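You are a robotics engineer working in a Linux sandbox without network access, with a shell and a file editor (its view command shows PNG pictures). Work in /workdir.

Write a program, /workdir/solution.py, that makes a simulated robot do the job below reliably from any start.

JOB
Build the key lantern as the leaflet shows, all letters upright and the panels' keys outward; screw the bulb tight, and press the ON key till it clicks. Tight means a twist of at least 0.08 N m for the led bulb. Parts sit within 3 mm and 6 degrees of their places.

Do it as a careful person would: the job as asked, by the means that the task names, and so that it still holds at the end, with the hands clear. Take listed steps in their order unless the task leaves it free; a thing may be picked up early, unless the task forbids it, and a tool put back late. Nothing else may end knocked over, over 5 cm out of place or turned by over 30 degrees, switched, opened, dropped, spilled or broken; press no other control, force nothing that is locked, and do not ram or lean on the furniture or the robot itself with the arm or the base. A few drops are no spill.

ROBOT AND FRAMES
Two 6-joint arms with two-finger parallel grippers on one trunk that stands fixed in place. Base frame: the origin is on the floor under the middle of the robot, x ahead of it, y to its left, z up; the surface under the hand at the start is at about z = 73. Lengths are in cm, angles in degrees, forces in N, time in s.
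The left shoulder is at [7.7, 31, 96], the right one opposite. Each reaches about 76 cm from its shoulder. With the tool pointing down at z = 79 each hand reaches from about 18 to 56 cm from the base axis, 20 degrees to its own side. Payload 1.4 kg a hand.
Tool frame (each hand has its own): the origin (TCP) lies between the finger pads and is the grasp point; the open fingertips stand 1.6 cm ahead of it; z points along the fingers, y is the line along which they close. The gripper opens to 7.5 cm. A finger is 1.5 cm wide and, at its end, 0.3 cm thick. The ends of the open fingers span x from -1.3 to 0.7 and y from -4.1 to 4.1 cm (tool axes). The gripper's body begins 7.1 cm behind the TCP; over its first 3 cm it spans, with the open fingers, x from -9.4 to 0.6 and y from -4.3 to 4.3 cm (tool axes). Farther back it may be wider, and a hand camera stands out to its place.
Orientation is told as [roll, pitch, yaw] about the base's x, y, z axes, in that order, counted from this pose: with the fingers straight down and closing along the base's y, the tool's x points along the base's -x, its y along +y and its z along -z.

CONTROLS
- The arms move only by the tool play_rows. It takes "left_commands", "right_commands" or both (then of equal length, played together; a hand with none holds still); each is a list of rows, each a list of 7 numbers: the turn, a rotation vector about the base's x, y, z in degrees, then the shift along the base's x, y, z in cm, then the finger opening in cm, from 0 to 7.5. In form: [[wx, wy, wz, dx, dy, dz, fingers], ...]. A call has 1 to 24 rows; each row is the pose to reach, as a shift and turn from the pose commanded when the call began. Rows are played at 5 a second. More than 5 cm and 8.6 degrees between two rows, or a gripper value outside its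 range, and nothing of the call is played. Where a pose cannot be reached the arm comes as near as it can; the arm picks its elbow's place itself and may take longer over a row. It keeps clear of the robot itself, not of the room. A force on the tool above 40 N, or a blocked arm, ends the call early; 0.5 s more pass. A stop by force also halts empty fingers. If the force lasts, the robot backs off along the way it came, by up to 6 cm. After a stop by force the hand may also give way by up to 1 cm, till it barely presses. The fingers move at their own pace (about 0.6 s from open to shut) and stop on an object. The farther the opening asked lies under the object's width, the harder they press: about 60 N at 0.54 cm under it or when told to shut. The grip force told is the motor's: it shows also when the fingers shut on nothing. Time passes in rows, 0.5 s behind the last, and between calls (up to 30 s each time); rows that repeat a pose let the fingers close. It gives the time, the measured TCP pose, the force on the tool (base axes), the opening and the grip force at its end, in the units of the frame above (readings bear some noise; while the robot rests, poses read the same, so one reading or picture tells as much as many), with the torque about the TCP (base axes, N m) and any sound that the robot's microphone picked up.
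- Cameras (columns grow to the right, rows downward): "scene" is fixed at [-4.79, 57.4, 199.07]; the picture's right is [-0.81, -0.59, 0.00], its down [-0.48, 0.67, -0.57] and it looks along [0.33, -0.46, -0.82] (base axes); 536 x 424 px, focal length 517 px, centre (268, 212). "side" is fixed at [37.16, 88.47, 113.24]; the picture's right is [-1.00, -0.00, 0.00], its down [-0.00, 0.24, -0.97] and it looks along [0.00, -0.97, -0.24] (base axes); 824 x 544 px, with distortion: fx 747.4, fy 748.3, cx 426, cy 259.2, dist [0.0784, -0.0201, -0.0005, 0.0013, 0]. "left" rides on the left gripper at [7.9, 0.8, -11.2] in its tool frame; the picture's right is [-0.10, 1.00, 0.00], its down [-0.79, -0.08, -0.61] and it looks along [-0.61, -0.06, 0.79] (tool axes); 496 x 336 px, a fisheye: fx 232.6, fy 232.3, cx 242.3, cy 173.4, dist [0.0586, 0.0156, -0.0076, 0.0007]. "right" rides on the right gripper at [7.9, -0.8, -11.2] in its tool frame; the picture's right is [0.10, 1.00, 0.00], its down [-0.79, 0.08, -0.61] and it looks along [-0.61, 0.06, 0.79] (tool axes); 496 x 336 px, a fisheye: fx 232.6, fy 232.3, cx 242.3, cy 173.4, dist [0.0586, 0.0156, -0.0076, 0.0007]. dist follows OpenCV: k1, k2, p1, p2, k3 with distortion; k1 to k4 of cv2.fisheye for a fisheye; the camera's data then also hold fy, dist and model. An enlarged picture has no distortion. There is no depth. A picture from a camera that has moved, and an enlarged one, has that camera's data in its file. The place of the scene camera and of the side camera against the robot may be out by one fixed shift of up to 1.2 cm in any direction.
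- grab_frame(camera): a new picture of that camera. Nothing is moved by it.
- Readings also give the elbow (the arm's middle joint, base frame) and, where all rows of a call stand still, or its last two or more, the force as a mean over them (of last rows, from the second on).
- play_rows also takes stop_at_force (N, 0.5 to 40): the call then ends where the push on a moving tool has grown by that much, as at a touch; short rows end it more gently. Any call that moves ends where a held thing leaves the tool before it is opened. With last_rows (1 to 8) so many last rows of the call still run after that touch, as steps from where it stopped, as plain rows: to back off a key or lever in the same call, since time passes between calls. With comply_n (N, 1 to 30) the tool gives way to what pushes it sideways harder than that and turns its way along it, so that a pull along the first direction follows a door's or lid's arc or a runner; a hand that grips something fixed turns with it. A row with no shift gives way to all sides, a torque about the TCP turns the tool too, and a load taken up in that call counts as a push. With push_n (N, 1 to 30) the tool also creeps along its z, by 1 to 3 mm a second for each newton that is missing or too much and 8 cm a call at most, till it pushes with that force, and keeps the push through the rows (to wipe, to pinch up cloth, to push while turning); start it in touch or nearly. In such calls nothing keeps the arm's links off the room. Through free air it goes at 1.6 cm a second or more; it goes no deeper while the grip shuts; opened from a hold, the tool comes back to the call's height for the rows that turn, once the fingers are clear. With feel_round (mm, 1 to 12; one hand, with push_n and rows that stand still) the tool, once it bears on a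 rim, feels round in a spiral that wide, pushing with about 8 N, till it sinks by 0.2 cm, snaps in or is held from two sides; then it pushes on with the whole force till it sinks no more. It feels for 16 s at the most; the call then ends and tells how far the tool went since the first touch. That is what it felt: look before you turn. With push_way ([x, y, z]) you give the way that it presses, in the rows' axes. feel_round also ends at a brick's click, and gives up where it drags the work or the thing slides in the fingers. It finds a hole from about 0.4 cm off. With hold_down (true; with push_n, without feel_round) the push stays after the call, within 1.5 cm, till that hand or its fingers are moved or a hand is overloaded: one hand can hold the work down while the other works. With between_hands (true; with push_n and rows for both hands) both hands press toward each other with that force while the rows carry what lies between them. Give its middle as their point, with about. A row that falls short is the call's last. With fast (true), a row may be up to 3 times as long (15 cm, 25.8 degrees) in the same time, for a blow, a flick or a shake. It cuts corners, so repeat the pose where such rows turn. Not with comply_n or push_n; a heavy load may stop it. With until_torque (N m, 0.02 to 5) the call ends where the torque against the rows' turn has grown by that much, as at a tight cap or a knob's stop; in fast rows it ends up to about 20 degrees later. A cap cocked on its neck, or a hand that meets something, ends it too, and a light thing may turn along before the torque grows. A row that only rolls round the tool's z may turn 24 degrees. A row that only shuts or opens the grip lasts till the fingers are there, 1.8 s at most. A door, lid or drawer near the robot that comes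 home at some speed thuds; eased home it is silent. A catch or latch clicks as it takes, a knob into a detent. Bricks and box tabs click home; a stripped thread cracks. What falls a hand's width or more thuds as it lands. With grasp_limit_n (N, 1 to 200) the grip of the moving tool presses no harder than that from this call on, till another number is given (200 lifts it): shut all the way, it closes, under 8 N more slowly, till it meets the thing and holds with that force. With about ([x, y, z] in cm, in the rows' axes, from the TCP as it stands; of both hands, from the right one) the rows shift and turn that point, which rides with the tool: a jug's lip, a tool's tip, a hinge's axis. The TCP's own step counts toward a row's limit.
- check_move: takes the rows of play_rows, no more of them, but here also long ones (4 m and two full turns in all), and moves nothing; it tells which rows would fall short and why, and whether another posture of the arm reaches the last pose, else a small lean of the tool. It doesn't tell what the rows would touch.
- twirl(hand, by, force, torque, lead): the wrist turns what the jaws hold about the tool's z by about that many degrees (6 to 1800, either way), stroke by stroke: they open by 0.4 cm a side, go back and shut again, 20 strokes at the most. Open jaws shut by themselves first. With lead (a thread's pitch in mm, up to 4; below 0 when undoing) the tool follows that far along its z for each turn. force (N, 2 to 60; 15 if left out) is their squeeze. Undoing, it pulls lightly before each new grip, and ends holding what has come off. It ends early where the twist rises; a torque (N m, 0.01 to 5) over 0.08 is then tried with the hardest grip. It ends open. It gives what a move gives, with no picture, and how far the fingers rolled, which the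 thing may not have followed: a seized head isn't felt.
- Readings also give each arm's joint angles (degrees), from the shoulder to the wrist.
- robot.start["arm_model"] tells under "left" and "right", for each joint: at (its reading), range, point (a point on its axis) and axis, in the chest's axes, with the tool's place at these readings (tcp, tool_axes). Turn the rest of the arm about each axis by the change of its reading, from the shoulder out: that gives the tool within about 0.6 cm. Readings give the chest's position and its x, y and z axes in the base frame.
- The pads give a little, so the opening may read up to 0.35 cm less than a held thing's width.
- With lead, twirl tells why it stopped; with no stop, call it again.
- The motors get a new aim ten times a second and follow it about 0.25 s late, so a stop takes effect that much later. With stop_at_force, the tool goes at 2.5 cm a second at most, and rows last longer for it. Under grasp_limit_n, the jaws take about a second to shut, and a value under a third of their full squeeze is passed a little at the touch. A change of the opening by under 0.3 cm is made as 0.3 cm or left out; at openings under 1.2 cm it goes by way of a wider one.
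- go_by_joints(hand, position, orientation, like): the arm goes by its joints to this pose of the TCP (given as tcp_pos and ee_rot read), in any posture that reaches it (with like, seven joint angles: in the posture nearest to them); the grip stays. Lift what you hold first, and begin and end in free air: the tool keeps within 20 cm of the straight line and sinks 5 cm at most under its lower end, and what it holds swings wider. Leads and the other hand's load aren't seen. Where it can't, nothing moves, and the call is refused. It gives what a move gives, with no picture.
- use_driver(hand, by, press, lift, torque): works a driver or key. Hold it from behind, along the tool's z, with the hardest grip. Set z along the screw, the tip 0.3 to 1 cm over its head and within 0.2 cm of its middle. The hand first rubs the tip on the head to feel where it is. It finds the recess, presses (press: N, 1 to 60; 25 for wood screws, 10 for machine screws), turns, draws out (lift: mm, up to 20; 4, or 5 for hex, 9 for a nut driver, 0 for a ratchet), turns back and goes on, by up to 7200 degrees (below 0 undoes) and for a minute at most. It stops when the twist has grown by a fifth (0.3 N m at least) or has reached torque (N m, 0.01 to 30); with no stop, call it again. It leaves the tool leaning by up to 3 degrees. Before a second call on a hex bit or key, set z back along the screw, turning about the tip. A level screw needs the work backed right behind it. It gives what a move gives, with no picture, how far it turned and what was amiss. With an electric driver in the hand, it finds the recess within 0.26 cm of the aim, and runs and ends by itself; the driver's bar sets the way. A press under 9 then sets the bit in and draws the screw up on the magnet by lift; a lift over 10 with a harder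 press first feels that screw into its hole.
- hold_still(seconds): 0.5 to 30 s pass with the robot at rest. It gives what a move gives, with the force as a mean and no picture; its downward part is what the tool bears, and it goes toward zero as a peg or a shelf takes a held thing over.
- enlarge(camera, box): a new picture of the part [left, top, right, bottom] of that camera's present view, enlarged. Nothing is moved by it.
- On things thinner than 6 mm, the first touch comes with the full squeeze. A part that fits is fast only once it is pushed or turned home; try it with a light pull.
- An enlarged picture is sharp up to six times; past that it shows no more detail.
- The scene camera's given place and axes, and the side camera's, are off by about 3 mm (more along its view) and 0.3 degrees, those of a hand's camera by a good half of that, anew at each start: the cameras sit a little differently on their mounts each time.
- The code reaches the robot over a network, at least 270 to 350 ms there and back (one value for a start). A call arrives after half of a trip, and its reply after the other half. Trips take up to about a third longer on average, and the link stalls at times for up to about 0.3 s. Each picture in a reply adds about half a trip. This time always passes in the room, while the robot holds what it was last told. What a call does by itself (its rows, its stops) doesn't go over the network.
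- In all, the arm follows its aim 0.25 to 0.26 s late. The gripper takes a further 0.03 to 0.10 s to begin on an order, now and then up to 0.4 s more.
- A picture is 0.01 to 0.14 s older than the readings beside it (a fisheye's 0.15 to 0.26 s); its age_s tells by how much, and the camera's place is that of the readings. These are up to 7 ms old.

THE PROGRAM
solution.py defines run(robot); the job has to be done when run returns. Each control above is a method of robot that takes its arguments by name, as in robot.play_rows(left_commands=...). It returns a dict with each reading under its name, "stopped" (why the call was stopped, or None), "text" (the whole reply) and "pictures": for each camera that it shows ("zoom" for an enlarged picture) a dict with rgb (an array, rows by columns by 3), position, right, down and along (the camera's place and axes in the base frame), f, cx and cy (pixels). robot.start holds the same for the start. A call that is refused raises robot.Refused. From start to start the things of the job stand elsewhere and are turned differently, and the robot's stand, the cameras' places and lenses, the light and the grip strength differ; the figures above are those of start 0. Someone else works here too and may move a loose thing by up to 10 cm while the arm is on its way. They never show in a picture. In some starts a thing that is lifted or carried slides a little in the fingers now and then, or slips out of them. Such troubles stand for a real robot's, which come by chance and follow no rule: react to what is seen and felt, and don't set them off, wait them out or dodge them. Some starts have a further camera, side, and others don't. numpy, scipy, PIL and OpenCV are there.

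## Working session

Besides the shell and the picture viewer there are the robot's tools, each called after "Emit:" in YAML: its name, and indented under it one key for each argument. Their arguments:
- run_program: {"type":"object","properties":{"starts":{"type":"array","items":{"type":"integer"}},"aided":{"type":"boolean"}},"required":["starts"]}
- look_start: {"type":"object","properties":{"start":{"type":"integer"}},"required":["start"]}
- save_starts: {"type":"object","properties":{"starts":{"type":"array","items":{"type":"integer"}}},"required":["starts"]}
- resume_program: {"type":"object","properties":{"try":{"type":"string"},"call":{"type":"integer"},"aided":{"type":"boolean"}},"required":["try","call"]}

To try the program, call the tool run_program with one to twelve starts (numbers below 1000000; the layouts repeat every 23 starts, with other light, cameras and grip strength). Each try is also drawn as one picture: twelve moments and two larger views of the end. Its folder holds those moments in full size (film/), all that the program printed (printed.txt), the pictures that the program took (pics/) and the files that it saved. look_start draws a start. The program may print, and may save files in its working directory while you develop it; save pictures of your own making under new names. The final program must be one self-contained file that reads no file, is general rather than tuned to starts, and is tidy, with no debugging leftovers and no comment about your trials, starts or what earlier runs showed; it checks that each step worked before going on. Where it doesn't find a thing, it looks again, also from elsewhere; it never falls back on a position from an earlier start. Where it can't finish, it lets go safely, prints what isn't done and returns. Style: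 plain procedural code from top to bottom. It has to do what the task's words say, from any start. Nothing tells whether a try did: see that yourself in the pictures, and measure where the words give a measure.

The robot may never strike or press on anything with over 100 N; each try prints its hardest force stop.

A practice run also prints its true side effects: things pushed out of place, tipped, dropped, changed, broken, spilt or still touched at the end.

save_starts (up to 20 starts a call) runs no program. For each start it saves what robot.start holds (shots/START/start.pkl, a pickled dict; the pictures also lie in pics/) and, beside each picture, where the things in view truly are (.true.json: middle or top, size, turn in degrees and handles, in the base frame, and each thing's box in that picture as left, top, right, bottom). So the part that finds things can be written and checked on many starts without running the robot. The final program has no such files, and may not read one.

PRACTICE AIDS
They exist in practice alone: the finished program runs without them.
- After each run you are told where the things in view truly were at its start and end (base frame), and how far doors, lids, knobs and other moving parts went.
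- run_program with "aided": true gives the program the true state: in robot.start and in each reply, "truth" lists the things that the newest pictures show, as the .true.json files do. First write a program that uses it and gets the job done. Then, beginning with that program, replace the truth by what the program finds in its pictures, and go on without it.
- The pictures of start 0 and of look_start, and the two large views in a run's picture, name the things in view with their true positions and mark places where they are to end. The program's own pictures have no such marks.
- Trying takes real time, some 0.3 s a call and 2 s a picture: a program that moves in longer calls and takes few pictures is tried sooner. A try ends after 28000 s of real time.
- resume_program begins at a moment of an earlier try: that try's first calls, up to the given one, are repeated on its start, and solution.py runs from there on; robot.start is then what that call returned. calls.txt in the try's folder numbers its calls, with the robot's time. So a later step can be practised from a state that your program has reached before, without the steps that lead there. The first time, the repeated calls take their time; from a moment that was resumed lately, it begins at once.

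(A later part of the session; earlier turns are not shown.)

```bash
cd /workdir; cat src/40_belief* src/50_motion*
```

```text
# ---------------------------------------------------------------- what the robot believes
# Each node has a pose on its parent (None is the room, and a hand's name its tool). The filter's state holds
# a twist for each node and, for each arm, the errors of its joints (offset, sag under weight, slack) and
# a shift of the whole arm.

CAMERAS = {hand: f"{hand} camera" for hand in HANDS}
SLOTS = {hand: slice(21 * i, 21 * i + 21) for i, hand in enumerate(HANDS)}
SLOTS.update({name: slice(42 + 6 * i, 48 + 6 * i) for i, name in enumerate([*CAMERAS.values(), *SHAPES])})
SIZE = 42 + 6 * (len(SLOTS) - 2)
SLACK = np.array([0.17, 0.16, 0.16, 0.26, 0.24, 0.24])
BACKLASH = np.array([0.12, 0.08, 0.04, 0.02, 0.09, 0.07])

world = SimpleNamespace(robot=None, poses={}, parents={}, errors={}, covariance=None, arms={}, placed={}, notes={})


def joint_error(hand, joints):
    """What the true joint angles have over their readings, backlash aside."""
    offset, sag, slack = world.errors[hand][:18].reshape(3, 6)
    return offset + sag * gravity(joints) + slack


def joints_now(hand):
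    arm = world.arms[hand]
    return arm.read + joint_error(hand, arm.read) - arm.side * BACKLASH


def base_of(hand):
    return shift(*world.errors[hand][18:])


def tool_at(hand, joints):
    return base_of(hand) @ forward(hand, joints)


def where(name):
    """The pose of a node or a tool in the base frame."""
    if name is None:
        return np.eye(4)
    if name in HANDS:
        return tool_at(name, joints_now(name))
    return where(world.parents[name]) @ world.poses[name]


def sensitivity(name):
    """How the filter's state moves a node, as a twist in the base frame."""
    if name is not None and name not in HANDS:
        matrix = sensitivity(world.parents[name])
        matrix[:, SLOTS[name]] = adjoint(where(name))
        return matrix
    matrix = np.zeros((6, SIZE))
    if name in HANDS:
        moves = adjoint(base_of(name)) @ jacobian(name, joints_now(name))
        matrix[:, SLOTS[name]] = np.c_[moves, moves * gravity(world.arms[name].read), moves, np.eye(6)[:, 3:]]
    return matrix


def relative_sensitivity(name, other):
    """How the filter's state moves a node against another, as a twist in the node's own frame."""
    return adjoint(inverse(where(name))) @ (sensitivity(name) - sensitivity(other))


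def correct(change):
    for hand in HANDS:
        world.errors[hand] = world.errors[hand] + change[SLOTS[hand]]
    for name in world.poses:
        world.poses[name] = world.poses[name] @ twisted(change[SLOTS[name]])


def observe(rows, misfit, noise):
    """Updates the filter with a linear measurement."""
    gain = world.covariance @ rows.T @ np.linalg.inv(rows @ world.covariance @ rows.T + np.diag(np.square(noise)))
    world.covariance = world.covariance - gain @ rows @ world.covariance
    correct(gain @ misfit)


def loosen(name, angle, length, frame=None):
    """Adds doubt to a node's pose, about the axes of a frame (by default the base's axes at the node)."""
    pose = where(name)
    to_own = adjoint(inverse(pose) @ (shift(*pose[:3, 3]) if frame is None else frame))
    spread = np.r_[np.radians(angle) * np.ones(3), length * np.ones(3)]
    world.covariance[SLOTS[name], SLOTS[name]] += to_own * spread ** 2 @ to_own.T


def assume(name, parent, pose, angle, length, frame=None):
    """Starts a node afresh at a pose on its parent."""
    world.parents[name], world.poses[name] = parent, pose
    world.covariance[SLOTS[name], :] = world.covariance[:, SLOTS[name]] = 0
    loosen(name, angle, length, frame)


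def forget(name):
    world.poses.pop(name, None)
    world.parents.pop(name, None)


def children(name):
    return [child for child in world.poses if world.parents[child] == name and child in SHAPES]


def known(name):
    return name is None or name in HANDS or name in world.poses and known(world.parents[name])


def things():
    return [name for name in SHAPES if known(name)]


def middle_of(name):
    bounds = np.array(SHAPES[name]["bounds"])
    return carry(where(name), [(bounds[:, :3] + bounds[:, 3:6]).max(0) / 2 + (bounds[:, :3] - bounds[:, 3:6]).min(0) / 2])[0]


def size_of(name):
    """The radius of a ball round a thing."""
    return norm(carry(where(name), skin(SHAPES[name]["bounds"])) - middle_of(name), axis=1).max()


def snapshot():
    return dict(world.poses), dict(world.parents), dict(world.errors), world.covariance.copy()


def restore(saved):
    world.poses, world.parents, world.errors, world.covariance = (item.copy() for item in saved)


def renew_slack(hand, travel):
    """A joint that has travelled takes up its slack anew."""
    kept = np.exp(-travel / 12)
    world.errors[hand] = world.errors[hand] * np.r_[np.ones(12), kept, np.ones(3)]
    scale, index = np.ones(SIZE), np.arange(SIZE)[SLOTS[hand]][12:18]
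    scale[index] = kept
    world.covariance *= np.outer(scale, scale)
    world.covariance[index, index] += (1 - kept ** 2) * SLACK ** 2

# ---------------------------------------------------------------- keeping clear

ROOM = [(shift(), bounds) for bounds in (  # the table, the robot's trunk, its mast and its arms' feet
    (60, 0, TABLE - 10, 45, 100, 10, 0), (0, 0, 43, 18.5, 46, 43.5, 0), (-4, 0, 140, 0, 0, 60, 7),
    (6, 30, 90, 0, 0, 8, 5.5), (6, -30, 90, 0, 0, 8, 5.5))]
UNSEEN = [(shift(), (50, 0, 82, 25, 70, 9.5, 0))]  # where tall things may stand that have not been found


def load_of(hand):
    """The things that move with a hand."""
    held = children(hand)
    return held + [child for name in held for child in children(name)]


def arm_balls(hand, joints, opening):
    groups = LINK_BALLS[:3] + [hand_balls(opening)]
    centres = [carry(base_of(hand) @ link, balls[:, :3]) for link, balls in zip(links(hand, joints), groups)]
    return np.concatenate(centres, -2), np.concatenate(groups)[:, 3]


def obstacles(hand, skip=()):
    """All that an arm must not hit: the room, the things and the other arm (with no hand given, neither arm)."""
    items = ROOM + UNSEEN * (not all(map(known, STANDING)))
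    for name in things():
        if name not in skip and not (hand and name in load_of(hand)):
            items += [(where(name), bounds) for bounds in SHAPES[name]["bounds"]]
    if hand:
        other = OTHER[hand]
        centres, radii = arm_balls(other, joints_now(other), world.arms[other].width)
        items += [(shift(), (*centre, 0, 0, radius + 3, radius + 3)) for centre, radius in zip(centres, radii) if radius > 1.3]
    return scene_of(items)


def scene_of(items):
    frames, bounds = (np.array(column, float) for column in zip(*items))
    return inverse(frames @ shift(*bounds[:, :3].T)), bounds[:, 3:]


def gaps(points, frame, size):
    """How far points lie outside one bound."""
    over = np.abs(points @ frame[:3, :3].T + frame[:3, 3]) - size[:3]
    x, y, z = np.moveaxis(over, -1, 0)
    flat = np.hypot(np.maximum(x, 0), np.maximum(y, 0)) + np.minimum(np.maximum(x, y), 0) - size[3]
    return np.hypot(np.maximum(flat, 0), np.maximum(z, 0)) + np.minimum(np.maximum(flat, z), 0)


def clearance(centres, radii, scene, enough=4.0):
    """The least gap between balls (last axis but one) and a scene, up to a gap that is enough."""
    shape, centres = centres.shape[:-1], centres.reshape(-1, 3)
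    least, radii = np.full(len(centres), enough), np.broadcast_to(radii, shape).ravel()
    lowest = centres[:, 2] - radii - enough
    for frame, size in zip(*scene):
        middle = -frame[:3, 3] @ frame[:3, :3]
        extent = (size[:3] + (size[3], size[3], 0)) @ np.abs(frame[:3, :3])
        near = np.flatnonzero(lowest < middle[2] + extent[2])
        for axis in (1, 0):
            near = near[np.abs(centres[near, axis] - middle[axis]) < extent[axis] + enough + radii[near]]
        least[near] = np.minimum(least[near], gaps(centres[near], frame, size) - radii[near])
    return least.reshape(shape).min(-1)


def skin(bounds):
    """Points on some bounds."""
    points = []
    for x, y, z, a, b, c, radius in bounds:
        for level in np.linspace(z - c, z + c, 2 + int(c)):
            points.append(circle(radius + a, level, x, y, 8) if radius else around(oblong(2 * a, 2 * b, level, x, y), 1 + int(max(a, b))))
    return np.concatenate(points)


def room_for(hand, joints, scene, opening, load=None):
    """The clearance of an arm in each posture, with a load given as points in the tool's frame."""
    centres, radii = arm_balls(hand, joints, opening)
    if load is not None:
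        centres = np.concatenate([centres, carry(tool_at(hand, joints), load)], -2)
        radii = np.r_[radii, np.zeros(len(load))]
    return clearance(centres, radii, scene)


def reach(hand, poses):
    """The true joint angles for tool poses, and their margin to the arm's limits."""
    joints, stretch = backward(hand, inverse(base_of(hand)) @ poses)
    read = joints - world.errors[hand][:6]
    return joints, np.minimum(np.minimum(read - LOWEST, HIGHEST - read).min(-1), stretch)


# ---------------------------------------------------------------- moving the arms

FRICTION = np.array([0.38, 1.2, 0.85, 0.85, 0.72, 0.75])
WEIGHTS = {"plinth": 4.5, "keycap": 0, "bulb": 0.15, "tube": 0.4, "post": 0.2, "panel": 0.6, "frame": 0.8, "roof": 0.7}


def read_pose(reply, hand):
    axes = Rotation.from_euler("xyz", reply[f"{hand}_ee_rot"], degrees=True).as_matrix()
    pose = shift(*reply[f"{hand}_tcp_pos"])
    pose[:3, :3] = axes
    return pose @ DOWN


def read_joints(reply, hand):
    return (backward(hand, read_pose(reply, hand))[0] + np.delete(reply[f"{hand}_joint angles"], 2)) / 2


def take_readings(reply):
    for hand, arm in world.arms.items():
        joints = read_joints(reply, hand)
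        renew_slack(hand, np.maximum(np.abs(joints - arm.read) - 0.1, 0))
        arm.read, arm.width = joints, reply[f"{hand}_gripper_width"]
    world.notes["reply"] = reply
    world.notes["heard"] += "".join(line for line in reply["text"].splitlines() if line.startswith("heard"))
    return reply["stopped"] or ("out of reach" if "out of reach" in reply["text"] else None)


def take_charge():
    """Makes the commanded poses known again, by commanding the poses that the arms are in."""
    for hand, arm in world.arms.items():
        arm.aim = np.clip(arm.read, LOWEST + 1, HIGHEST - 1)
        pose = forward(hand, arm.aim)
        angles = Rotation.from_matrix((pose @ DOWN)[:3, :3]).as_euler("xyz", degrees=True)
        try:
            take_readings(world.robot.go_by_joints(hand=hand, position=pose[:3, 3].tolist(), orientation=angles.tolist()))
        except world.robot.Refused:
            arm.aim = arm.read


def spaced(hand, corners, length, angle):
    """Postures along a way through corner postures, with steps no longer than given."""
    path = []
    for start, end in zip(corners, corners[1:]):
        poses = forward(hand, np.linspace(start, end, 7))
        far = norm(np.diff(poses[:, :3, 3], axis=0), axis=1).max() / length
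        turned = norm(turn_of(poses[1:] @ inverse(poses[:-1])), axis=1).max() / angle
        path += list(np.linspace(start, end, 2 + int(6 * max(far, turned)))[1:])


def play(hand, aims, opening=None, **options):
    """Commands joint angles, one set a row. Returns why the arm stopped early, if it did."""
    arm = world.arms[hand]
    arm.opening = arm.opening if opening is None else float(np.clip(opening, 0, 7.5))
    path = [arm.aim]
    for aim in np.clip(aims, LOWEST + 0.5, HIGHEST - 0.5):
        path += list(spaced(hand, [path[-1], aim], 4.9, 8.4))
    for first in range(1, len(path), 24):
        start, poses = forward(hand, arm.aim), forward(hand, path[first:first + 24])
        rows = np.c_[turn_of(poses @ inverse(start)), poses[:, :3, 3] - start[:3, 3], np.full(len(poses), arm.opening)]
        stopped = take_readings(world.robot.play_rows(**{f"{hand}_commands": rows.tolist()}, **options))
        arm.aim = path[first:first + 24][-1]
        if stopped:
            take_charge()
            return stopped
    return None


def aims_for(hand, path):
    """The commands that take the true joints along a path: ahead of it by each moving joint's friction."""
    arm = world.arms[hand]
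    path = np.asarray(path, float)
    aims, push, last = [], np.zeros(6), joints_now(hand)
    for joints in path:
        moving = np.abs(joints - last) > 0.12
        push, last = np.where(moving, np.sign(joints - last), push), np.where(moving, joints, last)
        arm.side = np.where(push == 0, arm.side, push)
        lag = np.where(push > 0, arm.lag[0], np.where(push < 0, arm.lag[1], arm.lag.mean(0)))
        aims.append(joints - joint_error(hand, joints) + arm.side * BACKLASH + lag)
    return np.array(aims)


def give(hand, joints, force, point):
    """How far each joint gives while the tool exerts a force at a point."""
    moves = jacobian(hand, joints)
    return np.degrees(np.degrees(force @ (moves[3:] + np.cross(moves[:3].T, point).T)) / 100 / STIFFNESS)


def bearing(hand, joints):
    """How far each joint gives under what the hand holds."""
    return sum((give(hand, joints, np.array([0, 0, WEIGHTS[kind(name)]]), carry(
        tool_at(hand, joints) @ inverse(where(hand)), [middle_of(name)])[0]) for name in children(hand)), np.zeros(6))


def drive(hand, path, opening=None, learn=False):
    """Moves along a path of true joint angles in free air. Slow moves teach the joints' friction."""
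    arm, asked = world.arms[hand], np.abs(path[-1] - joints_now(hand))
    loads = np.linspace(bearing(hand, path[0]), bearing(hand, path[-1]), len(path))
    stopped = play(hand, aims_for(hand, path) + loads, opening)
    if stopped:
        raise Trouble(f"the {hand} arm was stopped: {stopped}")
    short = arm.side * (path[-1] - joints_now(hand))
    for joint in np.flatnonzero(learn & (asked > 0.3)):
        side, way = arm.side[joint], int(arm.side[joint] < 0)
        lag = side * arm.lag[way, joint] + 0.8 * short[joint] - 0.5 * np.clip(short[joint], -0.35, 0.35)
        arm.lag[way, joint] = side * np.clip(lag, 0.3 * FRICTION[joint], 3 * FRICTION[joint])


def raised(hand, joints, count=120):
    """A posture, and random postures above and behind it."""
    pose, heading = tool_at(hand, joints), turn(z=(1 if hand == "right" else -1) * joints[0])
    up, back, pitch = (random.uniform(0, 1, (count, 3)) * random.uniform(0, 1, (count, 1)) * (24, 16, 40)).T
    poses = shift(*pose[:3, 3]) @ heading @ shift(-back, 0, up) @ turn(y=-pitch) @ inverse(heading) @ shift(*-pose[:3, 3]) @ pose
    found, margin = reach(hand, poses)
    return np.r_[[joints], found[margin > 2]]


def travel(hand, goal, opening=None):
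    """Takes an arm and its load to a posture by a way that keeps clear of everything. Empty fingers move half way."""
    arm, start, scene = world.arms[hand], joints_now(hand), obstacles(hand)
    load = [carry(inverse(where(hand)) @ where(name), skin(SHAPES[name]["bounds"])) for name in load_of(hand)]
    load, opening = (np.concatenate(load), None) if load else (None, opening)
    widths = (arm.width, arm.width if opening is None else opening)
    firsts, lasts = raised(hand, start), raised(hand, goal)
    ways = [(start, start, goal, goal)]
    ways += [(start, firsts[random.integers(len(firsts))], lasts[random.integers(len(lasts))], goal) for _ in range(250)]
    ways.sort(key=lambda way: np.abs(np.diff(way, axis=0) * (1, 1, 1, 0.7, 0.7, 0.5)).max(1).sum())
    ends = [room_for(hand, joints, scene, width, load) for joints, width in zip((start, goal), widths)]
    best = (-np.inf, None)
    for way in ways[:20] + ways[20::4]:
        way = [corner for corner, before in zip(way, (None,) + way) if before is None or (corner != before).any()]
        path = spaced(hand, way, 1.5, 5)
        steps, half = np.arange(1, len(path) + 1), len(path) // 2
        wanted = np.minimum(np.minimum(ends[0] + 0.3 * steps - 0.4, ends[1] + 0.3 * steps[::-1] - 0.4), 3)
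        spare = min((room_for(hand, path[part], scene, width, load) - wanted[part]).min()
                    for part, width in zip((slice(half + 1), slice(half, None)), widths))
        best = max(best, (spare, way), key=lambda item: item[0])
        if spare >= 0:
            break
    if best[0] < -2:
        raise Trouble(f"no clear way for the {hand} arm")
    legs = [spaced(hand, leg, 4.2, 7.3) for leg in zip(best[1], best[1][1:])]
    path = np.concatenate([np.r_[leg, leg[-1:]] for leg in legs])
    half = len(path) // 2 * (abs(widths[0] - widths[1]) > 0.3)
    if half:
        drive(hand, path[:half])
    drive(hand, path[half:], opening)


def straight(hand, pose, step=1.0):
    """Moves the tool to a pose in a straight line."""
    now = where(hand)
    count = 2 + int(max(norm(pose[:3, 3] - now[:3, 3]) / step, norm(turn_of(pose @ inverse(now))) / (3 * step)))
    shares = np.arange(1, count + 1) / count
    path, margin = reach(hand, between(now, pose, 1 - (1 - shares) ** 1.4))
    if margin.min() < 0:
        raise Trouble(f"the {hand} arm cannot reach")
    drive(hand, path, learn=True)


def lift(hand, height):
    """Raises the tool, as straight as the joints' limits allow."""
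    shares = np.linspace(0, 1, 3 + int(height))[1:]
    drive(hand, reach(hand, shift(z=height * (1 - (1 - shares) ** 1.4)) @ where(hand))[0])


def settle(hand, pose, tolerance=0.2):
    """Goes straight to a pose, and on until the readings agree."""
    for _ in range(3):
        straight(hand, pose)
        if norm(where(hand)[:3, 3] - pose[:3, 3]) < tolerance:
            break


def relax(hand):
    """Takes the push off an arm and leaves it where it is."""
    arm = world.arms[hand]
    play(hand, [arm.read + arm.lag.mean(0)] * 2)


def fingers(hand, opening, force=200):
    """Moves the fingers alone, with the arm relaxed, until they are there or press on something."""
    arm = world.arms[hand]
    for _ in range(3):
        play(hand, [arm.read + arm.lag.mean(0)] * 4, opening, grasp_limit_n=force)
        if abs(arm.width - arm.opening) < 0.3 or world.notes["reply"][f"{hand}_grip_force"] > 0.7 * min(force, 30):
            break


def camera_pose(picture):
    pose = shift(*picture["position"])
    pose[:3, :3] = Rotation.from_matrix(np.array([picture[key] for key in ("right", "down", "along")]).T).as_matrix()
    return pose


def station(hand, far, bearing, pitch, height=98.0):
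    """A posture above the table from which the camera looks down and outward."""
    pose = shift(*SHOULDER[:2], height) @ turn(z=bearing) @ shift(far) @ turn(y=-pitch) @ DOWN
    return reach(hand, MIRROR[hand] @ pose @ MIRROR[hand])[0]


def first_doubt(hand):
    """The covariance of an arm's errors. They leave the tool's position nearly right in the middle of its range."""
    joints = station(hand, 40, -10, 0, 80)
    moves = (adjoint(shift(*-forward(hand, joints)[:3, 3])) @ jacobian(hand, joints))[3:]
    ties = np.eye(21)
    ties[18:, :12] = -np.c_[moves, moves * gravity(joints)]
    spread = np.r_[0.7, 0.7, 0.7, 3, 3, 3, np.full(6, 0.7), SLACK, np.full(3, 0.4)]
    return ties * spread ** 2 @ ties.T


def wake_up(robot):
    world.robot, world.covariance = robot, np.zeros((SIZE, SIZE))
    world.notes.update(heard="", moved=[])
    for hand in HANDS:
        joints, lens = read_joints(robot.start, hand), robot.start["pictures"][hand]
        mount = inverse(forward(hand, joints)) @ camera_pose(lens)
        world.arms[hand] = SimpleNamespace(read=joints, aim=joints, side=np.zeros(6), lag=np.array([FRICTION, -FRICTION]),
                                           opening=7.5, width=7.5, mount=mount, lens=lens, table=BRIGHT_TABLE)
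        world.errors[hand] = np.zeros(21)
        world.covariance[SLOTS[hand], SLOTS[hand]] = first_doubt(hand)
        assume(CAMERAS[hand], hand, mount, 0.25, 0.16)
    take_charge()
```

```bash
cd /workdir; cat src/60_vision*
```

```text
# ---------------------------------------------------------------- matching edges

def project(lens, points):
    """Pixels for points in the camera's frame."""
    flat = points[..., :2] / np.maximum(points[..., 2:], 0.1)
    if lens.get("model") == "fisheye":
        radius = norm(points[..., :2], axis=-1, keepdims=True) + 1e-9
        angle = np.arctan2(radius, points[..., 2:])
        flat = points[..., :2] / radius * angle * np.polyval([*lens["dist"][::-1], 1], angle ** 2)
    return flat * (lens["f"], lens.get("fy", lens["f"])) + (lens["cx"], lens["cy"])


def photograph(hand, target=None, radius=None):
    """A picture from a hand's camera: all of its view, or a ball round a target enlarged."""
    arm = world.arms[hand]
    if target is None:
        picture = world.robot.grab_frame(camera=hand)["pictures"][hand]
    else:
        point, size = carry(inverse(where(CAMERAS[hand])), [target])[0], np.array(arm.lens["rgb"].shape[1::-1])
        half = np.clip(arm.lens["f"] * np.arctan(radius / norm(point)), 42, 130)
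        middle = np.clip(project(arm.lens, point), half, size - half)
        picture = world.robot.enlarge(camera=hand, box=np.r_[middle - half, middle + half].tolist())["pictures"]["zoom"]
    seen = backward(hand, camera_pose(picture) @ inverse(arm.mount))[0]
    arm.read = np.where(np.abs(seen - arm.read) < 0.15, (seen + arm.read) / 2, seen)
    image = cv2.GaussianBlur(8 * np.sqrt(picture["rgb"].astype(np.float32) + 4), (0, 0), 1.0)
    return {**picture, "hand": hand, "image": image, "maps": {}}


def outlines(form, eye):
    """The sharp edges of a shape, with the outlines that its round parts show to an eye."""
    lines = list(form["lines"])
    for x, y, r0, z0, r1, z1 in form["cones"]:
        away = eye[:2] - (x, y)
        cosine = (r0 + (r1 - r0) / (z1 - z0) * (eye[2] - z0)) / max(norm(away), 1e-6)
        for side in (-1, 1) * bool(abs(cosine) < 1):
            angle = np.arctan2(away[1], away[0]) + side * np.arccos(cosine)
            lines.append([(x + r * np.cos(angle), y + r * np.sin(angle), z) for r, z in ((r0, z0), (r1, z1))])
    for radius in form["balls"]:
        share = (radius / norm(eye)) ** 2
        axes = np.linalg.svd(eye[None])[2]
        ring = share * eye + circle(radius * np.sqrt(1 - share), 0, count=36) @ axes[[1, 2, 0]]
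        lines += [line for line in wires(ring)["lines"] if line[:, 2].min() > -0.65 * radius]
    return np.array(lines)


def hidden(points, eye, hulls):
    """Which points lie behind or in any of some convex hulls."""
    planes, starts = np.concatenate(hulls), np.cumsum([0] + [len(planes) for planes in hulls[:-1]])
    height = planes[:, :3] @ points.T + planes[:, 3:] + 0.03
    slope = planes[:, :3] @ (eye - points).T
    share = -height / np.where(np.abs(slope) < 1e-9, 1e-9, slope)
    enters = np.maximum.reduceat(np.where(slope < 0, share, 0), starts)
    leaves = np.minimum.reduceat(np.where(slope >= 0, share, 1), starts)
    return (np.maximum(enters, 0) < np.minimum(leaves, 1)).any(0)


def in_sight(hand, points, tool=None, skip=()):
    """Which points are hidden from a hand's camera by no thing and no hand, were the tool at a pose."""
    tool = where(hand) if tool is None else tool
    eye, clear = (tool @ world.poses[CAMERAS[hand]])[:3, 3], np.ones(len(points), bool)
    blockers = [(tool if each == hand else where(each), hand_hulls(world.arms[each].width), 20) for each in HANDS]
    blockers += [(tool @ inverse(where(hand)) @ where(name) if name in load_of(hand) else where(name),
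                  SHAPES[name]["hulls"], 20 if "board" in name else 13) for name in things() if name not in skip]
    for pose, hulls, size in blockers:
        back = inverse(pose)
        near = clear & (norm(np.cross(unit(points - eye), pose[:3, 3] - eye), axis=1) < size)
        if near.any():
            clear[near] = ~hidden(carry(back, points[near]), carry(back, [eye])[0], hulls)
    return clear


def in_camera(view, name):
    return inverse(where(CAMERAS[view["hand"]])) @ where(name)


def edge_samples(view, name):
    """Points along the visible edges of a thing: their places, directions and the length each stands for."""
    pose = in_camera(view, name)
    lines = outlines(SHAPES[name], inverse(pose)[:3, 3])
    ends = project(view, carry(pose, lines.reshape(-1, 3))).reshape(-1, 2, 2)
    pixels = norm(ends[:, 1] - ends[:, 0], axis=1)
    counts = np.clip(np.ceil(pixels / 8), 1, 150).astype(int) * (pixels > 2)
    index = np.repeat(np.arange(len(lines)), counts)
    shares = (np.arange(len(index)) - np.repeat(np.cumsum(counts) - counts, counts) + 0.5) / counts[index]
    spans = (lines[:, 1] - lines[:, 0])[index]
    points = lines[index, 0] + shares[:, None] * spans
    seen = carry(pose, points)
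    at = project(view, seen)
    keep = (seen[:, 2] > 3) & (at > 4).all(1) & (at < np.array(view["rgb"].shape[1::-1]) - 4).all(1)
    keep[keep] = in_sight(view["hand"], carry(where(name), points[keep]))
    return points[keep], unit(spans[keep]), (norm(spans, axis=1) / counts[index])[keep]


def imaged(view, pose, points, directions):
    """Where edge points show, their edges' normals, and how the pixels move with the thing's twist."""
    seen = carry(pose, points)
    at = project(view, seen)
    slopes = np.stack([project(view, seen + 0.001 * axis) - at for axis in pose[:3, :3].T], -1) / 0.001
    along = unit(np.einsum("nij,nj->ni", slopes, directions))
    return at, along[:, ::-1] * (1, -1), np.concatenate([np.cross(points[:, None], slopes), slopes], -1)


def nearest_edges(view, at, normals, span):
    """How far along each normal the likeliest edge lies, and how sure it is."""
    steps, profile = np.arange(-span - 2, span + 3), 0
    for side in (-1.5, 0, 1.5):
        grid = ((at + side * normals[:, ::-1] * (1, -1))[:, None] + steps[:, None] * normals[:, None] - 0.5).astype(np.float32)
        profile = profile + cv2.remap(view["image"], grid, None, cv2.INTER_LINEAR, borderMode=cv2.BORDER_REPLICATE) / 3
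    slope = norm(profile[:, 2:] - profile[:, :-2], axis=2) / 2
    before, here, after = slope[:, :-2], slope[:, 1:-1], slope[:, 2:]
    merit = ((here > before) & (here >= after)) * np.minimum(here, 4) * np.exp(-2 * (steps[2:-2] / span) ** 2)
    best = np.arange(len(at)), merit.argmax(1)
    a, b, c = before[best], here[best], after[best]
    offset = steps[2:-2][best[1]] + np.clip((a - c) / np.minimum(2 * (a - 2 * b + c), -1e-6), -0.5, 0.5)
    return offset, np.clip((b - 0.8) / 1.7, 0, 1) * (merit[best] > 0)


def edge_maps(view, radius):
    """For eight directions, how much of an edge of that direction lies within a radius of each pixel."""
    maps = view["maps"]
    if 0 not in maps:
        x, y = (cv2.Sobel(view["image"], cv2.CV_32F, *order) / 8 for order in ((1, 0), (0, 1)))
        xx, xy, yy = (cv2.GaussianBlur((a * b).sum(2), (0, 0), 1.0) for a, b in ((x, x), (x, y), (y, y)))
        maps[0] = []
        for angle in np.arange(8) * np.pi / 8:
            across = np.maximum(np.cos(angle) ** 2 * xx + np.sin(2 * angle) * xy + np.sin(angle) ** 2 * yy, 0)
            strength = np.sqrt(across) - 1.3 * np.sqrt(np.maximum(xx + yy - across, 0))
            maps[0].append(np.clip((strength - 0.6) / 2.5, 0, 1).astype(np.float32))
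    if radius not in maps:
        box = np.ones((radius + 1, radius + 1), np.uint8)
        maps[radius] = np.array([cv2.blur(cv2.dilate(item, box), box.shape) for item in maps[0]])
    return maps[radius]


def hunt(view, at, normals, motion, covariance):
    """Searches the poses that a covariance allows, from coarse to fine, for the twist that fits edges best."""
    root = np.linalg.cholesky(covariance + 1e-10 * np.eye(6))
    some = random.permutation(len(at))[:300]
    at, moves = at[some], motion[some].reshape(-1, 6) @ root
    _, gains, axes = np.linalg.svd(moves / np.sqrt(len(at)), full_matrices=False)
    if gains[0] < 1.2:
        return np.zeros(6)
    bins = np.round(np.arctan2(normals[some, 1], normals[some, 0]) * 8 / np.pi).astype(int) % 8
    moves, (height, width) = (axes @ moves.T).astype(np.float32), view["image"].shape[:2]
    radius = next((r for r in (2, 4, 8, 16) if np.prod(np.maximum(3 * gains / r, 1)) < 2000), 32)
    elite, spread = np.zeros((1, 6)), np.full(6, 1.3)
    for radius in [r for r in (32, 16, 8, 4, 2) if r <= radius] + [2]:
        count = 3000 if len(elite) == 1 else 1200
        trials = np.r_[elite, elite[random.integers(len(elite), size=count)] + random.normal(size=(count, 6)) * spread]
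        x, y = np.moveaxis((at.astype(np.float32) + (trials.astype(np.float32) @ moves).reshape(len(trials), -1, 2)).astype(np.int32), -1, 0)
        fit = edge_maps(view, radius).ravel()[(bins * height + np.clip(y, 0, height - 1)) * width + np.clip(x, 0, width - 1)]
        elite = trials[np.argsort(0.003 * (trials ** 2).sum(1) - fit.mean(1))[:16]]
        spread = np.minimum(0.45 * radius / gains, 0.6)
    return root @ axes.T @ elite[0]


def match(view, names):
    """Fits things that move together to a picture and updates the filter.

    Returns the share of edges found, and as evidence the length of those found less that of those missed.
    """
    camera, prior = CAMERAS[view["hand"]], world.covariance
    samples = {name: edge_samples(view, name) for name in names}
    if sum(len(points) for points, _, _ in samples.values()) < 15:
        return 0.0, -np.inf
    leader = relative_sensitivity(names[0], camera)
    doubt = leader @ prior @ leader.T
    moves = [(carry(link, points), directions @ link[:3, :3].T) for name, (points, directions, _) in samples.items()
             for link in [inverse(where(names[0])) @ where(name)]]
    twist = hunt(view, *imaged(view, in_camera(view, names[0]), *map(np.concatenate, zip(*moves))), doubt)
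    moved = prior @ leader.T @ np.linalg.solve(doubt + 1e-10 * np.eye(6), twist)
    correct(moved)
    for step, span in enumerate((7, 5, 4, 3, 3)):
        if step in (0, 2):
            samples = {name: edge_samples(view, name) for name in names}
        rows, information, pull, found = [], [], [], []
        for name, (points, directions, lengths) in samples.items():
            if len(points):
                at, normals, motion = imaged(view, in_camera(view, name), points, directions)
                slopes = np.einsum("ni,nij->nj", normals, motion)
                offset, sure = nearest_edges(view, at, normals, span)
                noise = 0.35 ** 2 + 0.018 ** 2 * (slopes[:, 3:] ** 2).sum(1)
                weights = sure * lengths / 1.5 / noise / (1 + offset ** 2 / (noise + (span / 4) ** 2))
                floor = np.eye(6) + (slopes.T * weights @ slopes) * np.r_[np.full(3, 0.001), np.full(3, 0.01)] ** 2
                information.append(np.linalg.solve(floor, slopes.T * weights @ slopes))
                pull.append(np.linalg.solve(floor, slopes.T @ (weights * offset)))
                rows.append(relative_sensitivity(name, camera))
                found.append(np.c_[sure * np.exp(-offset ** 2 / (2 * noise + 1.5)), lengths])
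        if not rows:
            return 0.0, -np.inf
        weighted = np.concatenate([item @ row for item, row in zip(information, rows)])
        gain = prior @ np.concatenate(rows).T
        gain = gain @ np.linalg.inv(np.eye(len(weighted)) + weighted @ gain)
        change = gain @ (np.concatenate(pull) + weighted @ moved) - moved
        correct(change)
        moved = moved + change
    posterior = prior - gain @ weighted @ prior
    world.covariance = (posterior + posterior.T) / 2
    found, lengths = np.concatenate(found).T
    return np.average(found, weights=lengths), (found - 0.45) @ lengths


def confirm(view, names, least=0.4):
    """Matches things and keeps the result only if enough of their edges are there."""
    saved = snapshot()
    quality = match(view, names)[0]
    if quality < least:
        restore(saved)
    return quality >= least


def refit(view, name, angle, length, frame=None):
    """Matches a thing that may have moved a little, or much more if that fits clearly better. Returns the quality."""
    saved, results = snapshot(), []
    for scale, handicap in ((1, 0), (4, 0.05), (12, 0.08)):
        restore(saved)
        loosen(name, np.minimum(np.multiply(angle, scale), 15), np.multiply(length, scale), frame)
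        quality, evidence = match(view, [name])
        if name == "bulb" and not pale_globe(view):
            quality, evidence = 0.0, -100.0
        results.append((evidence - handicap * (abs(evidence) + 5), quality, snapshot(), scale))
    _, quality, best, scale = max(results, key=lambda result: result[0])
    restore(best if quality > 0.45 else saved)
    report("refit", name, view, [quality, float(scale), *[result[0] for result in results]])
    return quality


def viewpoints(hand, target, distance, towards, count=12000):
    """Free postures from which a hand's camera sees a target from about one of some directions, best first, and their costs."""
    out = unit(np.resize(towards, (count, 3)) + random.normal(size=(count, 3)) * 0.5)
    aside = unit(np.cross(out, random.normal(size=(count, 3))))
    rays = shift(*(target + out * distance * random.uniform(0.9, 1.35, (count, 1))).T)
    rays[:, :3, :3] = np.stack([np.cross(out, aside), aside, -out], -1)
    tools = rays @ turn(y=random.uniform(12, 19, count)) @ turn(x=random.uniform(-12, 12, count))
    joints, margin = reach(hand, tools @ shift(*-world.poses[CAMERAS[hand]][:3, 3]))
    costs = np.degrees(np.arccos((out @ towards.T).max(1))) + 0.25 * np.abs(joints - joints_now(hand)).max(1)
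    order = np.argsort(costs)
    order = order[margin[order] > 5][:2500]
    order = order[room_for(hand, joints[order], obstacles(hand), 7.5) > 3] if len(order) else order
    order = np.r_[order[:30], order[30::len(order) // 70 + 1]]
    return list(zip(joints[order], costs[order]))


def go_and_view(hand, target, distance, towards, points, skip=()):
    """Takes a hand's camera to where it sees a target and most of some points, from farther off if it must."""
    best = (np.inf, None)
    for farther in (0, 6, 12):
        for joints, cost in viewpoints(hand, target, distance + farther, unit(np.reshape(towards, (-1, 3)))):
            unseen = 1 - in_sight(hand, points, tool_at(hand, joints), skip).mean()
            best = min(best, (cost + 150 * unseen + 4 * farther, joints), key=lambda item: item[0])
        if best[0] < 110:
            break
    if best[1] is None:
        raise Trouble(f"the {hand} camera finds no place to look from")
    travel(hand, best[1], 7.5)
```

```bash
cd /workdir; cat src/70_finding*
```

```text
# ---------------------------------------------------------------- finding things

# Mean and spread of log(red / green), log(blue / green) and log(green), each less that of the table.
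COLOURS = {"table": ((0, 0, -0.05), (0.045, 0.04, 0.22)), "walnut": ((0.16, 0.03, -0.62), (0.075, 0.055, 0.25)),
           "white": ((-0.11, 0.2, 0.08), (0.06, 0.06, 0.2)), "green": ((-0.16, 0.14, -0.5), (0.07, 0.045, 0.25)),
           "yellow": ((0.03, -0.44, -0.1), (0.07, 0.12, 0.2)), "beech": ((0.13, -0.18, -0.3), (0.055, 0.07, 0.3)),
           "brass": ((0.24, -0.7, -0.6), (0.12, 0.28, 0.35)), "red": ((0.8, 0.11, -1.0), (0.22, 0.1, 0.45)),
           "gray": ((-0.11, 0.27, -1.2), (0.08, 0.06, 0.5))}
BRIGHT_TABLE = np.array([5.44, 5.3, 5.06])
AREA = np.array([(20, -68), (70, 58)])
STATIONS = np.array([(23, -30, 4), (22, 10, 4), (43, 12, 12), (46, -32, 14)])  # reach, bearing and pitch of the tool
HEADINGS = turn(z=np.arange(0, 360, 30))

# The turns after which a thing looks nearly the same.
LIKENESSES = {"plinth": shift(y=-1.6) @ QUARTERS @ shift(y=1.6), "keycap": QUARTERS, "panel": QUARTERS[::2],
              "post": products(shift(z=5.15), turn(x=[0, 180]), shift(z=-5.15), QUARTERS)}


def ground(points, skip=None):
    """The height of the table, board or plinth under some points."""
    heights = np.full(points.shape[:-1], TABLE)
    for name in SUPPORTS:
        if known(name) and name != skip:
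            top = SHAPES[name]["bounds"][0]
            inside = (np.abs(carry(inverse(where(name)), points) - top[:3])[..., :2] < top[3:5]).all(-1)
            heights[inside] = where(name)[2, 3]
    return heights


def sampled(view, image, points):
    """An image's values where points of the base frame show; its border stands for all that is out of view."""
    at = project(view, carry(inverse(where(CAMERAS[view["hand"]])), points))
    x, y = np.moveaxis(np.clip(at, 0, np.array(image.shape[1::-1]) - 1).astype(int), -1, 0)
    return image[y, x]


def tones_of(logs):
    return np.stack([logs[..., 0] - logs[..., 1], logs[..., 2] - logs[..., 1], logs[..., 1]], -1)


def colour_odds(view):
    """For each colour, how likely each pixel is to have it. The table, even overexposed, is the reference."""
    logs, brightest = np.log(np.pad(view["rgb"][1:-1, 1:-1], ((1, 1), (1, 1), (0, 0))).astype(np.float32) + 8), np.log(260)
    table = sampled(view, logs, np.c_[random.uniform((32, -65), (68, 55), (4000, 2)), np.full(4000, TABLE)])
    table = table[(table[:, 1] > 4.4) & (table[:, 2] < table[:, 1] - 0.08)]
    table = np.median(table[table[:, 1] >= np.median(table[:, 1]) - 0.2], 0) if len(table) else BRIGHT_TABLE
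    table = np.where(table < brightest, table, np.maximum(table, table[2] + (0.38, 0.24, 0)))
    world.arms[view["hand"]].table, odds, tones = table, {}, tones_of(logs)
    for colour, ((red, blue, green), spread) in COLOURS.items():
        mean = tones_of(np.minimum(table + green + (red, 0, blue), brightest))
        odds[colour] = np.exp(-0.5 * (((tones - mean) / spread) ** 2).sum(-1))
    total = sum(odds.values()) + 0.01
    return {colour: (item / total).astype(np.float32) for colour, item in odds.items()}


def colour_maps(view):
    """The colours' odds, less what belongs to known things."""
    if "colours" not in view:
        view["colours"] = colour_odds(view)
    maps = {colour: item.copy() for colour, item in view["colours"].items()}
    for name in things():
        for index, bounds in enumerate(SHAPES[name]["bounds"]):
            points = carry(in_camera(view, name), skin([bounds + (0, 0, 0, 0.15, 0.15, 0.15, 0)]))
            if (points[:, 2] > 1).any():
                outline = cv2.convexHull(project(view, points[points[:, 2] > 1]).astype(np.int32))
                for colour in [SHAPES[name]["spots"][0][0]] if name in SUPPORTS and index == 0 else maps:
                    cv2.fillConvexPoly(maps[colour], outline, 0)
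    return maps


def guesses(view, name):
    """The two places where a thing's colours fit a wide picture best, each as likely resting poses."""
    maps, patches, rests = colour_maps(view), SHAPES[name]["spots"], np.array(RESTS[name][0])
    colour, _, points = patches[0]
    middle, size = points.mean(0), norm(points - points.mean(0), axis=1).max()

    def poses_of(trials):
        poses = turn(z=trials[:, 2]) @ rests[trials[:, 3].astype(int)]
        poses[:, :2, 3] += trials[:, :2] - carry(poses, [middle])[:, 0, :2]
        poses[:, 2, 3] += TABLE if name in STANDING else ground(trials[:, :3])
        return poses

    def scores_of(trials):
        poses = poses_of(trials)
        return sum(weight * sampled(view, maps[key], carry(poses, probes)).mean(1) for key, weight, probes in patches)

    def refined(best, freedom):
        for step in (1.0, 0.5, 0.25):
            near = best + random.normal(size=(100, 4)) * step * (0.5 + size / 12, 0.5 + size / 12, freedom, 0)
            near = np.r_[[best], near]
            best = near[scores_of(near).argmax()]
        return best

    facing = name in STANDING and name != "plinth"
    low, high = ((64, -35), (90, 25)) if name == "leaflet" else AREA
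    trials = np.c_[random.uniform(low, high, (40000, 2)), random.uniform(-1, 1, 40000) * (45 if facing else 180) - 90,
                   random.integers(len(rests), size=40000)]
    trials = trials[norm(trials[:, :2] - where(CAMERAS[view["hand"]])[:2, 3], axis=1) < 33 + size]
    probes = points[random.integers(len(points), size=(len(trials), 2))]
    trials = trials[sampled(view, maps[colour], carry(poses_of(trials), probes)).min(1) > 0.4][:4000]
    places = []
    while len(trials) and len(places) < 2:
        starts = trials[np.argsort(-scores_of(trials))[:4]]
        best = max((refined(start, 5 + 50 / size) for start in starts), key=lambda trial: scores_of(trial[None])[0])
        if scores_of(best[None])[0] < 0.5:
            break
        others = [(*best[:2], best[2] + yaw, rest) for rest in range(len(rests)) for yaw in range(0, 360, 30)]
        others = np.array([best] + [refined(np.array(other), 0) for other in others if size < 6])
        scores = scores_of(others)
        order = np.argsort(0.06 * others[:, 3] - scores)
        places.append(poses_of(others[order[scores[order] > 0.7 * scores.max()]]))
        trials = trials[norm(trials[:, :2] - best[:2], axis=1) > size + 2]
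    return places


def recognise(view, name, poses, angle, length, parent=None):
    """Tries poses for a thing on a picture and keeps the best. Returns its quality, evidence and lead in evidence."""
    saved, results = snapshot(), []
    for pose in poses:
        restore(saved)
        assume(name, parent, inverse(where(parent)) @ pose, angle, length, where(parent) if parent in HANDS else None)
        results.append((*match(view, [name] + children(name)), snapshot()))
    results.sort(key=lambda result: -result[1])
    quality, evidence, best = results[0]
    restore(best)
    return quality, evidence, evidence - max([0] + [result[1] for result in results[1:]])


def tones_at(view, points):
    return tones_of(np.log(sampled(view, view["rgb"], points) + 8.0) - world.arms[view["hand"]].table)


def whitish(view, name):
    """Whether most of what shows of a thing is bright, with a hue nearer to white than to that of the table."""
    points = carry(where(name), SHAPES[name]["spots"][0][2])
    tones = tones_at(view, points[in_sight(view["hand"], points, skip=[name])])
    white, table = (norm(((tones - COLOURS[key][0]) / COLOURS[key][1])[:, :2], axis=1) for key in ("white", "table"))
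    return np.sum((white < table) & (tones[:, 2] > -0.4)) > len(tones) / 2


def pale_globe(view):
    """Whether the bulb shows pale all over where it is believed to be. The socket's brass collar has the same outline."""
    centre = where("bulb")[:3, 3]
    axes = np.linalg.svd([where(CAMERAS[view["hand"]])[:3, 3] - centre])[2]
    points = centre + np.concatenate([circle(radius, 0, count=12) for radius in (0.5, 1, 1.4)]) @ axes[[1, 2, 0]]
    red, blue, _ = tones_at(view, points[in_sight(view["hand"], points, skip=["bulb", "plinth"])]).T
    return np.sum((red > 0.1) | (blue < -0.2)) < 6


def read_letters(view):
    """Turns the keycap's believed pose by quarters, where its letters fit clearly better so."""
    saved, pose = snapshot(), where("keycap")
    lead = recognise(view, "keycap", pose @ QUARTERS, 2, 0.1, world.parents["keycap"])[2]
    report("letters", "keycap", view, [lead, norm(turn_of(inverse(pose) @ where("keycap")))])
    if lead < 1.2 or norm(turn_of(inverse(pose) @ where("keycap"))) < 45:
        restore(saved)


def identify(view, name, poses):
    """Fits the best of some rough poses, and then the best of its likenesses. Returns the quality, or 0 for no fit."""
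    saved, tilt = snapshot(), RESTS[name][1]
    angle, length = ((tilt, tilt, 5), (2, 2, 0.05)) if name in STANDING else ((tilt, tilt, 11), (0.7, 0.7, 0.5))
    recognise(view, name, poses, angle, length)
    poses = where(name) @ LIKENESSES.get(kind(name), [np.eye(4)])
    restore(saved)
    quality, evidence, _ = recognise(view, name, poses, np.minimum(angle, 5), length)
    report("identify", name, view, [quality, evidence, float(whitish(view, name))])
    needed = min(1.5 * size_of(name), 25) + 9 * len(children(name)) * (name != "plinth")
    if quality < 0.58 or evidence < needed or name in ("bulb", "tube") and not whitish(view, name):
        restore(saved)
        return 0.0
    return quality


def lay_down(name):
    """Tells the filter that a loose thing's lowest points lie on what is under them."""
    points = carry(where(name), np.unique(np.reshape(SHAPES[name]["lines"], (-1, 3)), axis=0))
    points = np.r_[points, np.reshape([where(name)[:3, 3] - (0, 0, radius) for radius in SHAPES[name]["balls"]], (-1, 3))]
    heights = ground(points)
    spaces = points[:, 2] - heights
    low = np.flatnonzero((spaces < spaces.min() + 0.15) & (np.ptp(ground(points[:, None] + square(0.6, 0)), axis=1) == 0))
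    under = [board for board in SUPPORTS if np.allclose(heights[low], where(board)[2, 3])] or [None]
    if -2 < spaces.min() < 0.7 and len(low):
        moves = sensitivity(name) - sensitivity(under[0])
        rows = moves[5] + np.outer(points[low, 1], moves[0]) - np.outer(points[low, 0], moves[1])
        observe(rows, -spaces[low], np.full(len(low), 0.025 * np.sqrt(len(low))))


def search(wide, name):
    """Looks for a thing in a wide picture, and checks each likely place on an enlarged one."""
    for poses in guesses(wide, name):
        assume(name, None, poses[0], 1, 1)
        view = wide if name == "leaflet" else photograph(wide["hand"], middle_of(name), size_of(name) + 2)
        forget(name)
        if identify(view, name, poses[0] @ LIKENESSES[name] if name == "plinth" else poses):
            return True
    return False


def park(hand):
    goal = station(hand, 24, 50, 12, 100)
    if np.abs(joints_now(hand) - goal).max() > 8:
        travel(hand, goal)


def fill_racks():
    """The posts and panels stand in the racks of boards that are yet to be found."""
    for board in SUPPORTS[1:]:
        assume(board, None, shift(), 0, 0)
    for name, x, yaw in zip(POSTS, (-8.4, -2.8, 2.8, 8.4), (180, 90, 180, 270)):
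        assume(name, "post board", shift(x, 8.73, 2.05) @ turn(z=yaw), 0.7, 0.1)
    for name, y in zip(PANELS, PANEL_ROWS):
        assume(name, "panel board", shift(-5, y) @ turn(x=2), 1.0, 0.12)
    for board in SUPPORTS[1:]:
        forget(board)


def review(view, skip=None):
    """Fits every standing or lying thing that a picture shows, and returns the names of those that fit."""
    return [name for name in things() if world.parents[name] is None and name not in ("leaflet", skip)
            and confirm(view, [name] + [child for child in children(name) if child != skip], 0.55)]


def share_shown(view, name):
    """How much of a thing lies in a picture with nothing else in front of it."""
    points = carry(where(name), skin(SHAPES[name]["bounds"]))
    seen = carry(inverse(where(CAMERAS[view["hand"]])), points)
    at = project(view, seen)
    inside = (seen[:, 2] > 3) & (at > 0).all(1) & (at < view["rgb"].shape[1::-1]).all(1)
    return np.mean(inside & in_sight(view["hand"], points, skip=[name] + children(name)))


def look_round(hand, skip):
    """Makes sure that nobody has moved the things that stand or lie near a hand."""
    view = photograph(hand)
    odds = colour_odds(view)
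    for name in things():
        near = norm((middle_of(name) - where(hand)[:3, 3])[:2]) < 18 + size_of(name)
        if near and world.parents[name] is None and name not in ("leaflet", skip) and share_shown(view, name) > 0.25:
            colour, _, points = SHAPES[name]["spots"][0]
            points = carry(where(name), points)
            share = sampled(view, odds[colour], points[in_sight(hand, points, skip=[name])])
            saved = snapshot()
            quality, evidence = match(view, [name] + children(name))
            restore(saved)
            report("round", name, view, [share_shown(view, name), quality, evidence, share.mean() if len(share) else 1.0])
            gone = quality < 0.3 and evidence < -15 if size_of(name) > 6 else quality < 0.45 and (share < 0.3).all()
            if gone and share_shown(view, name) > 0.5 and world.notes["moved"].count(name) < 2:
                world.notes["moved"].append(name)
                raise Trouble(f"the {name} has been moved")


def find(names, first="right"):
    """Looks over the table with both hands, from other places each round, until the things are found."""
    for attempt in range(4):
        for hand in sorted(HANDS, key=lambda hand: hand != first):
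            for far, bearing, pitch in STATIONS + random.normal(size=STATIONS.shape) * (2, 12, 0) * (attempt > 1):
                if all(map(known, names)):
                    break
                park(OTHER[hand])
                travel(hand, station(hand, far, bearing, pitch), 7.5 * (attempt % 3 < 2))
                view = photograph(hand)
                review(view)
                report("wide", hand, view)
                for name in names:
                    if not known(name) and (name in STANDING or all(map(known, SUPPORTS))):
                        search(view, name)
    missing = [name for name in names if not known(name)]
    if missing:
        raise Trouble("cannot find the " + ", ".join(missing))


def nearer_hand(point):
    return HANDS[int(point[1] < 0)]


def resting(name):
    """The pose believed of a thing, and every way that it could rest there."""
    poses = products(HEADINGS, np.array(RESTS[name][0]))
    poses[:, :3, 3] += middle_of(name) - carry(poses, carry(inverse(where(name)), [middle_of(name)]))[:, 0]
    return np.r_[[where(name)], poses]


def close_view(name, towards=(0, 0, 1)):
    """Takes a camera to a thing and returns an enlarged picture of it."""
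    middle = middle_of(name)
    hand = min(HANDS, key=lambda hand: (hand != nearer_hand(middle)) + 2 * (bool(load_of(hand)) and abs(middle[1]) < 20))
    park(OTHER[hand])
    points = carry(where(name), skin(SHAPES[name]["bounds"]))
    go_and_view(hand, middle, 19 + size_of(name), towards, points + unit(points - middle) * 0.5 + (0, 0, 0.5), [name] + children(name))
    return photograph(hand, middle, size_of(name) + 2.5)


def examine(name):
    """Makes sure on a close picture how a thing lies, and seeks it anew if it is gone."""
    for attempt in range(8):
        if not known(name):
            find([name])
        middle, parent = middle_of(name), world.parents[name]
        view = close_view(name, carry(turn(z=110 * attempt), [(-0.35, -0.25, 1)])[0])
        review(view, name)
        if parent:
            if refit(view, name, 1.0, 0.15) > 0.55:
                return
        else:
            quality = identify(view, name, resting(name) if size_of(name) < 5.5 else [where(name)])
            if quality > 0.72 - 0.03 * attempt and share_shown(view, name) > 0.6 - 0.06 * attempt:
                if name not in STANDING:
                    lay_down(name)
                return
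            if quality:
                continue
        if attempt % 2:
            forget(name)
            if not search(photograph(view["hand"]), name):
                find([name], nearer_hand(middle))
    raise Trouble(f"cannot make out how the {name} lies")


def stripe(view, name, quarter):
    """How surely one face of a post shows the dark stripe of a groove, or below zero that it shows none."""
    face = where(name) @ quarter
    points = carry(face, [(0.9, y, z) for y in (-0.58, 0, 0.58) for z in np.linspace(3, 10.8, 12)])
    left, middle, right = np.log(sampled(view, view["rgb"], points)[:, 1] + 8.0).reshape(3, -1)
    seen = in_sight(view["hand"], points, skip=[name]).reshape(3, -1).all(0)
    facing = unit(where(CAMERAS[view["hand"]])[:3, 3] - points.mean(0)) @ face[:3, 0]
    return (facing > 0.25) * np.clip((np.minimum(left, right) - middle) / 0.2 - 0.5, -1, 1)[seen].sum()


def rack_view(board, side):
    """A close picture of a board's rack from its front and one side, with all in it fitted."""
    for _ in range(3):
        view = close_view(board, where(board)[:3, :3] @ (side, -0.6, 1))
        if confirm(view, [board] + children(board), 0.55):
            return view
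        examine(board)
    raise Trouble(f"cannot make out the rack on the {board}")


def read_posts():
    """Looks which way the posts' grooves face."""
    stripes = np.zeros((4, 4))
    for side in (-0.5, 0.5):
        view = rack_view("post board", side)
        stripes += [[stripe(view, name, quarter) for quarter in QUARTERS] for name in POSTS]
    for name, scores in zip(POSTS, stripes + np.roll(stripes, -1, 1)):
        assume(name, "post board", world.poses[name] @ QUARTERS[np.argmax(scores + (6, 0, 0, 0))], 0.7, 0.1)
    report("posts", None, view, stripes.round().astype(int).tolist())


def read_panels():
    """Looks which way the panels' keys face, and which two panels are red."""
    hand, redness = rack_view("panel board", 0)["hand"], {}
    for name in PANELS:
        view, saved, pose = photograph(hand, middle_of(name) + (0, 0, 2), 6), snapshot(), where(name)
        lead = recognise(view, name, pose @ LIKENESSES["panel"], 0.7, 0.1, "panel board")[2]
        if lead < 8:
            restore(saved)
        keys = carry(where(name), [(x, -0.8, z) for x in (-2.9, -1, 1, 2.9) for z in (5.5, 7.5, 8.1)])
        redness[name] = np.average(tones_at(view, keys)[:, 0], weights=0.01 + in_sight(hand, keys, skip=[name]))
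        report("rack", name, view, [lead, redness[name], norm(turn_of(inverse(pose) @ where(name)))])
    world.notes["red"] = sorted(PANELS, key=redness.get)[2:]
```

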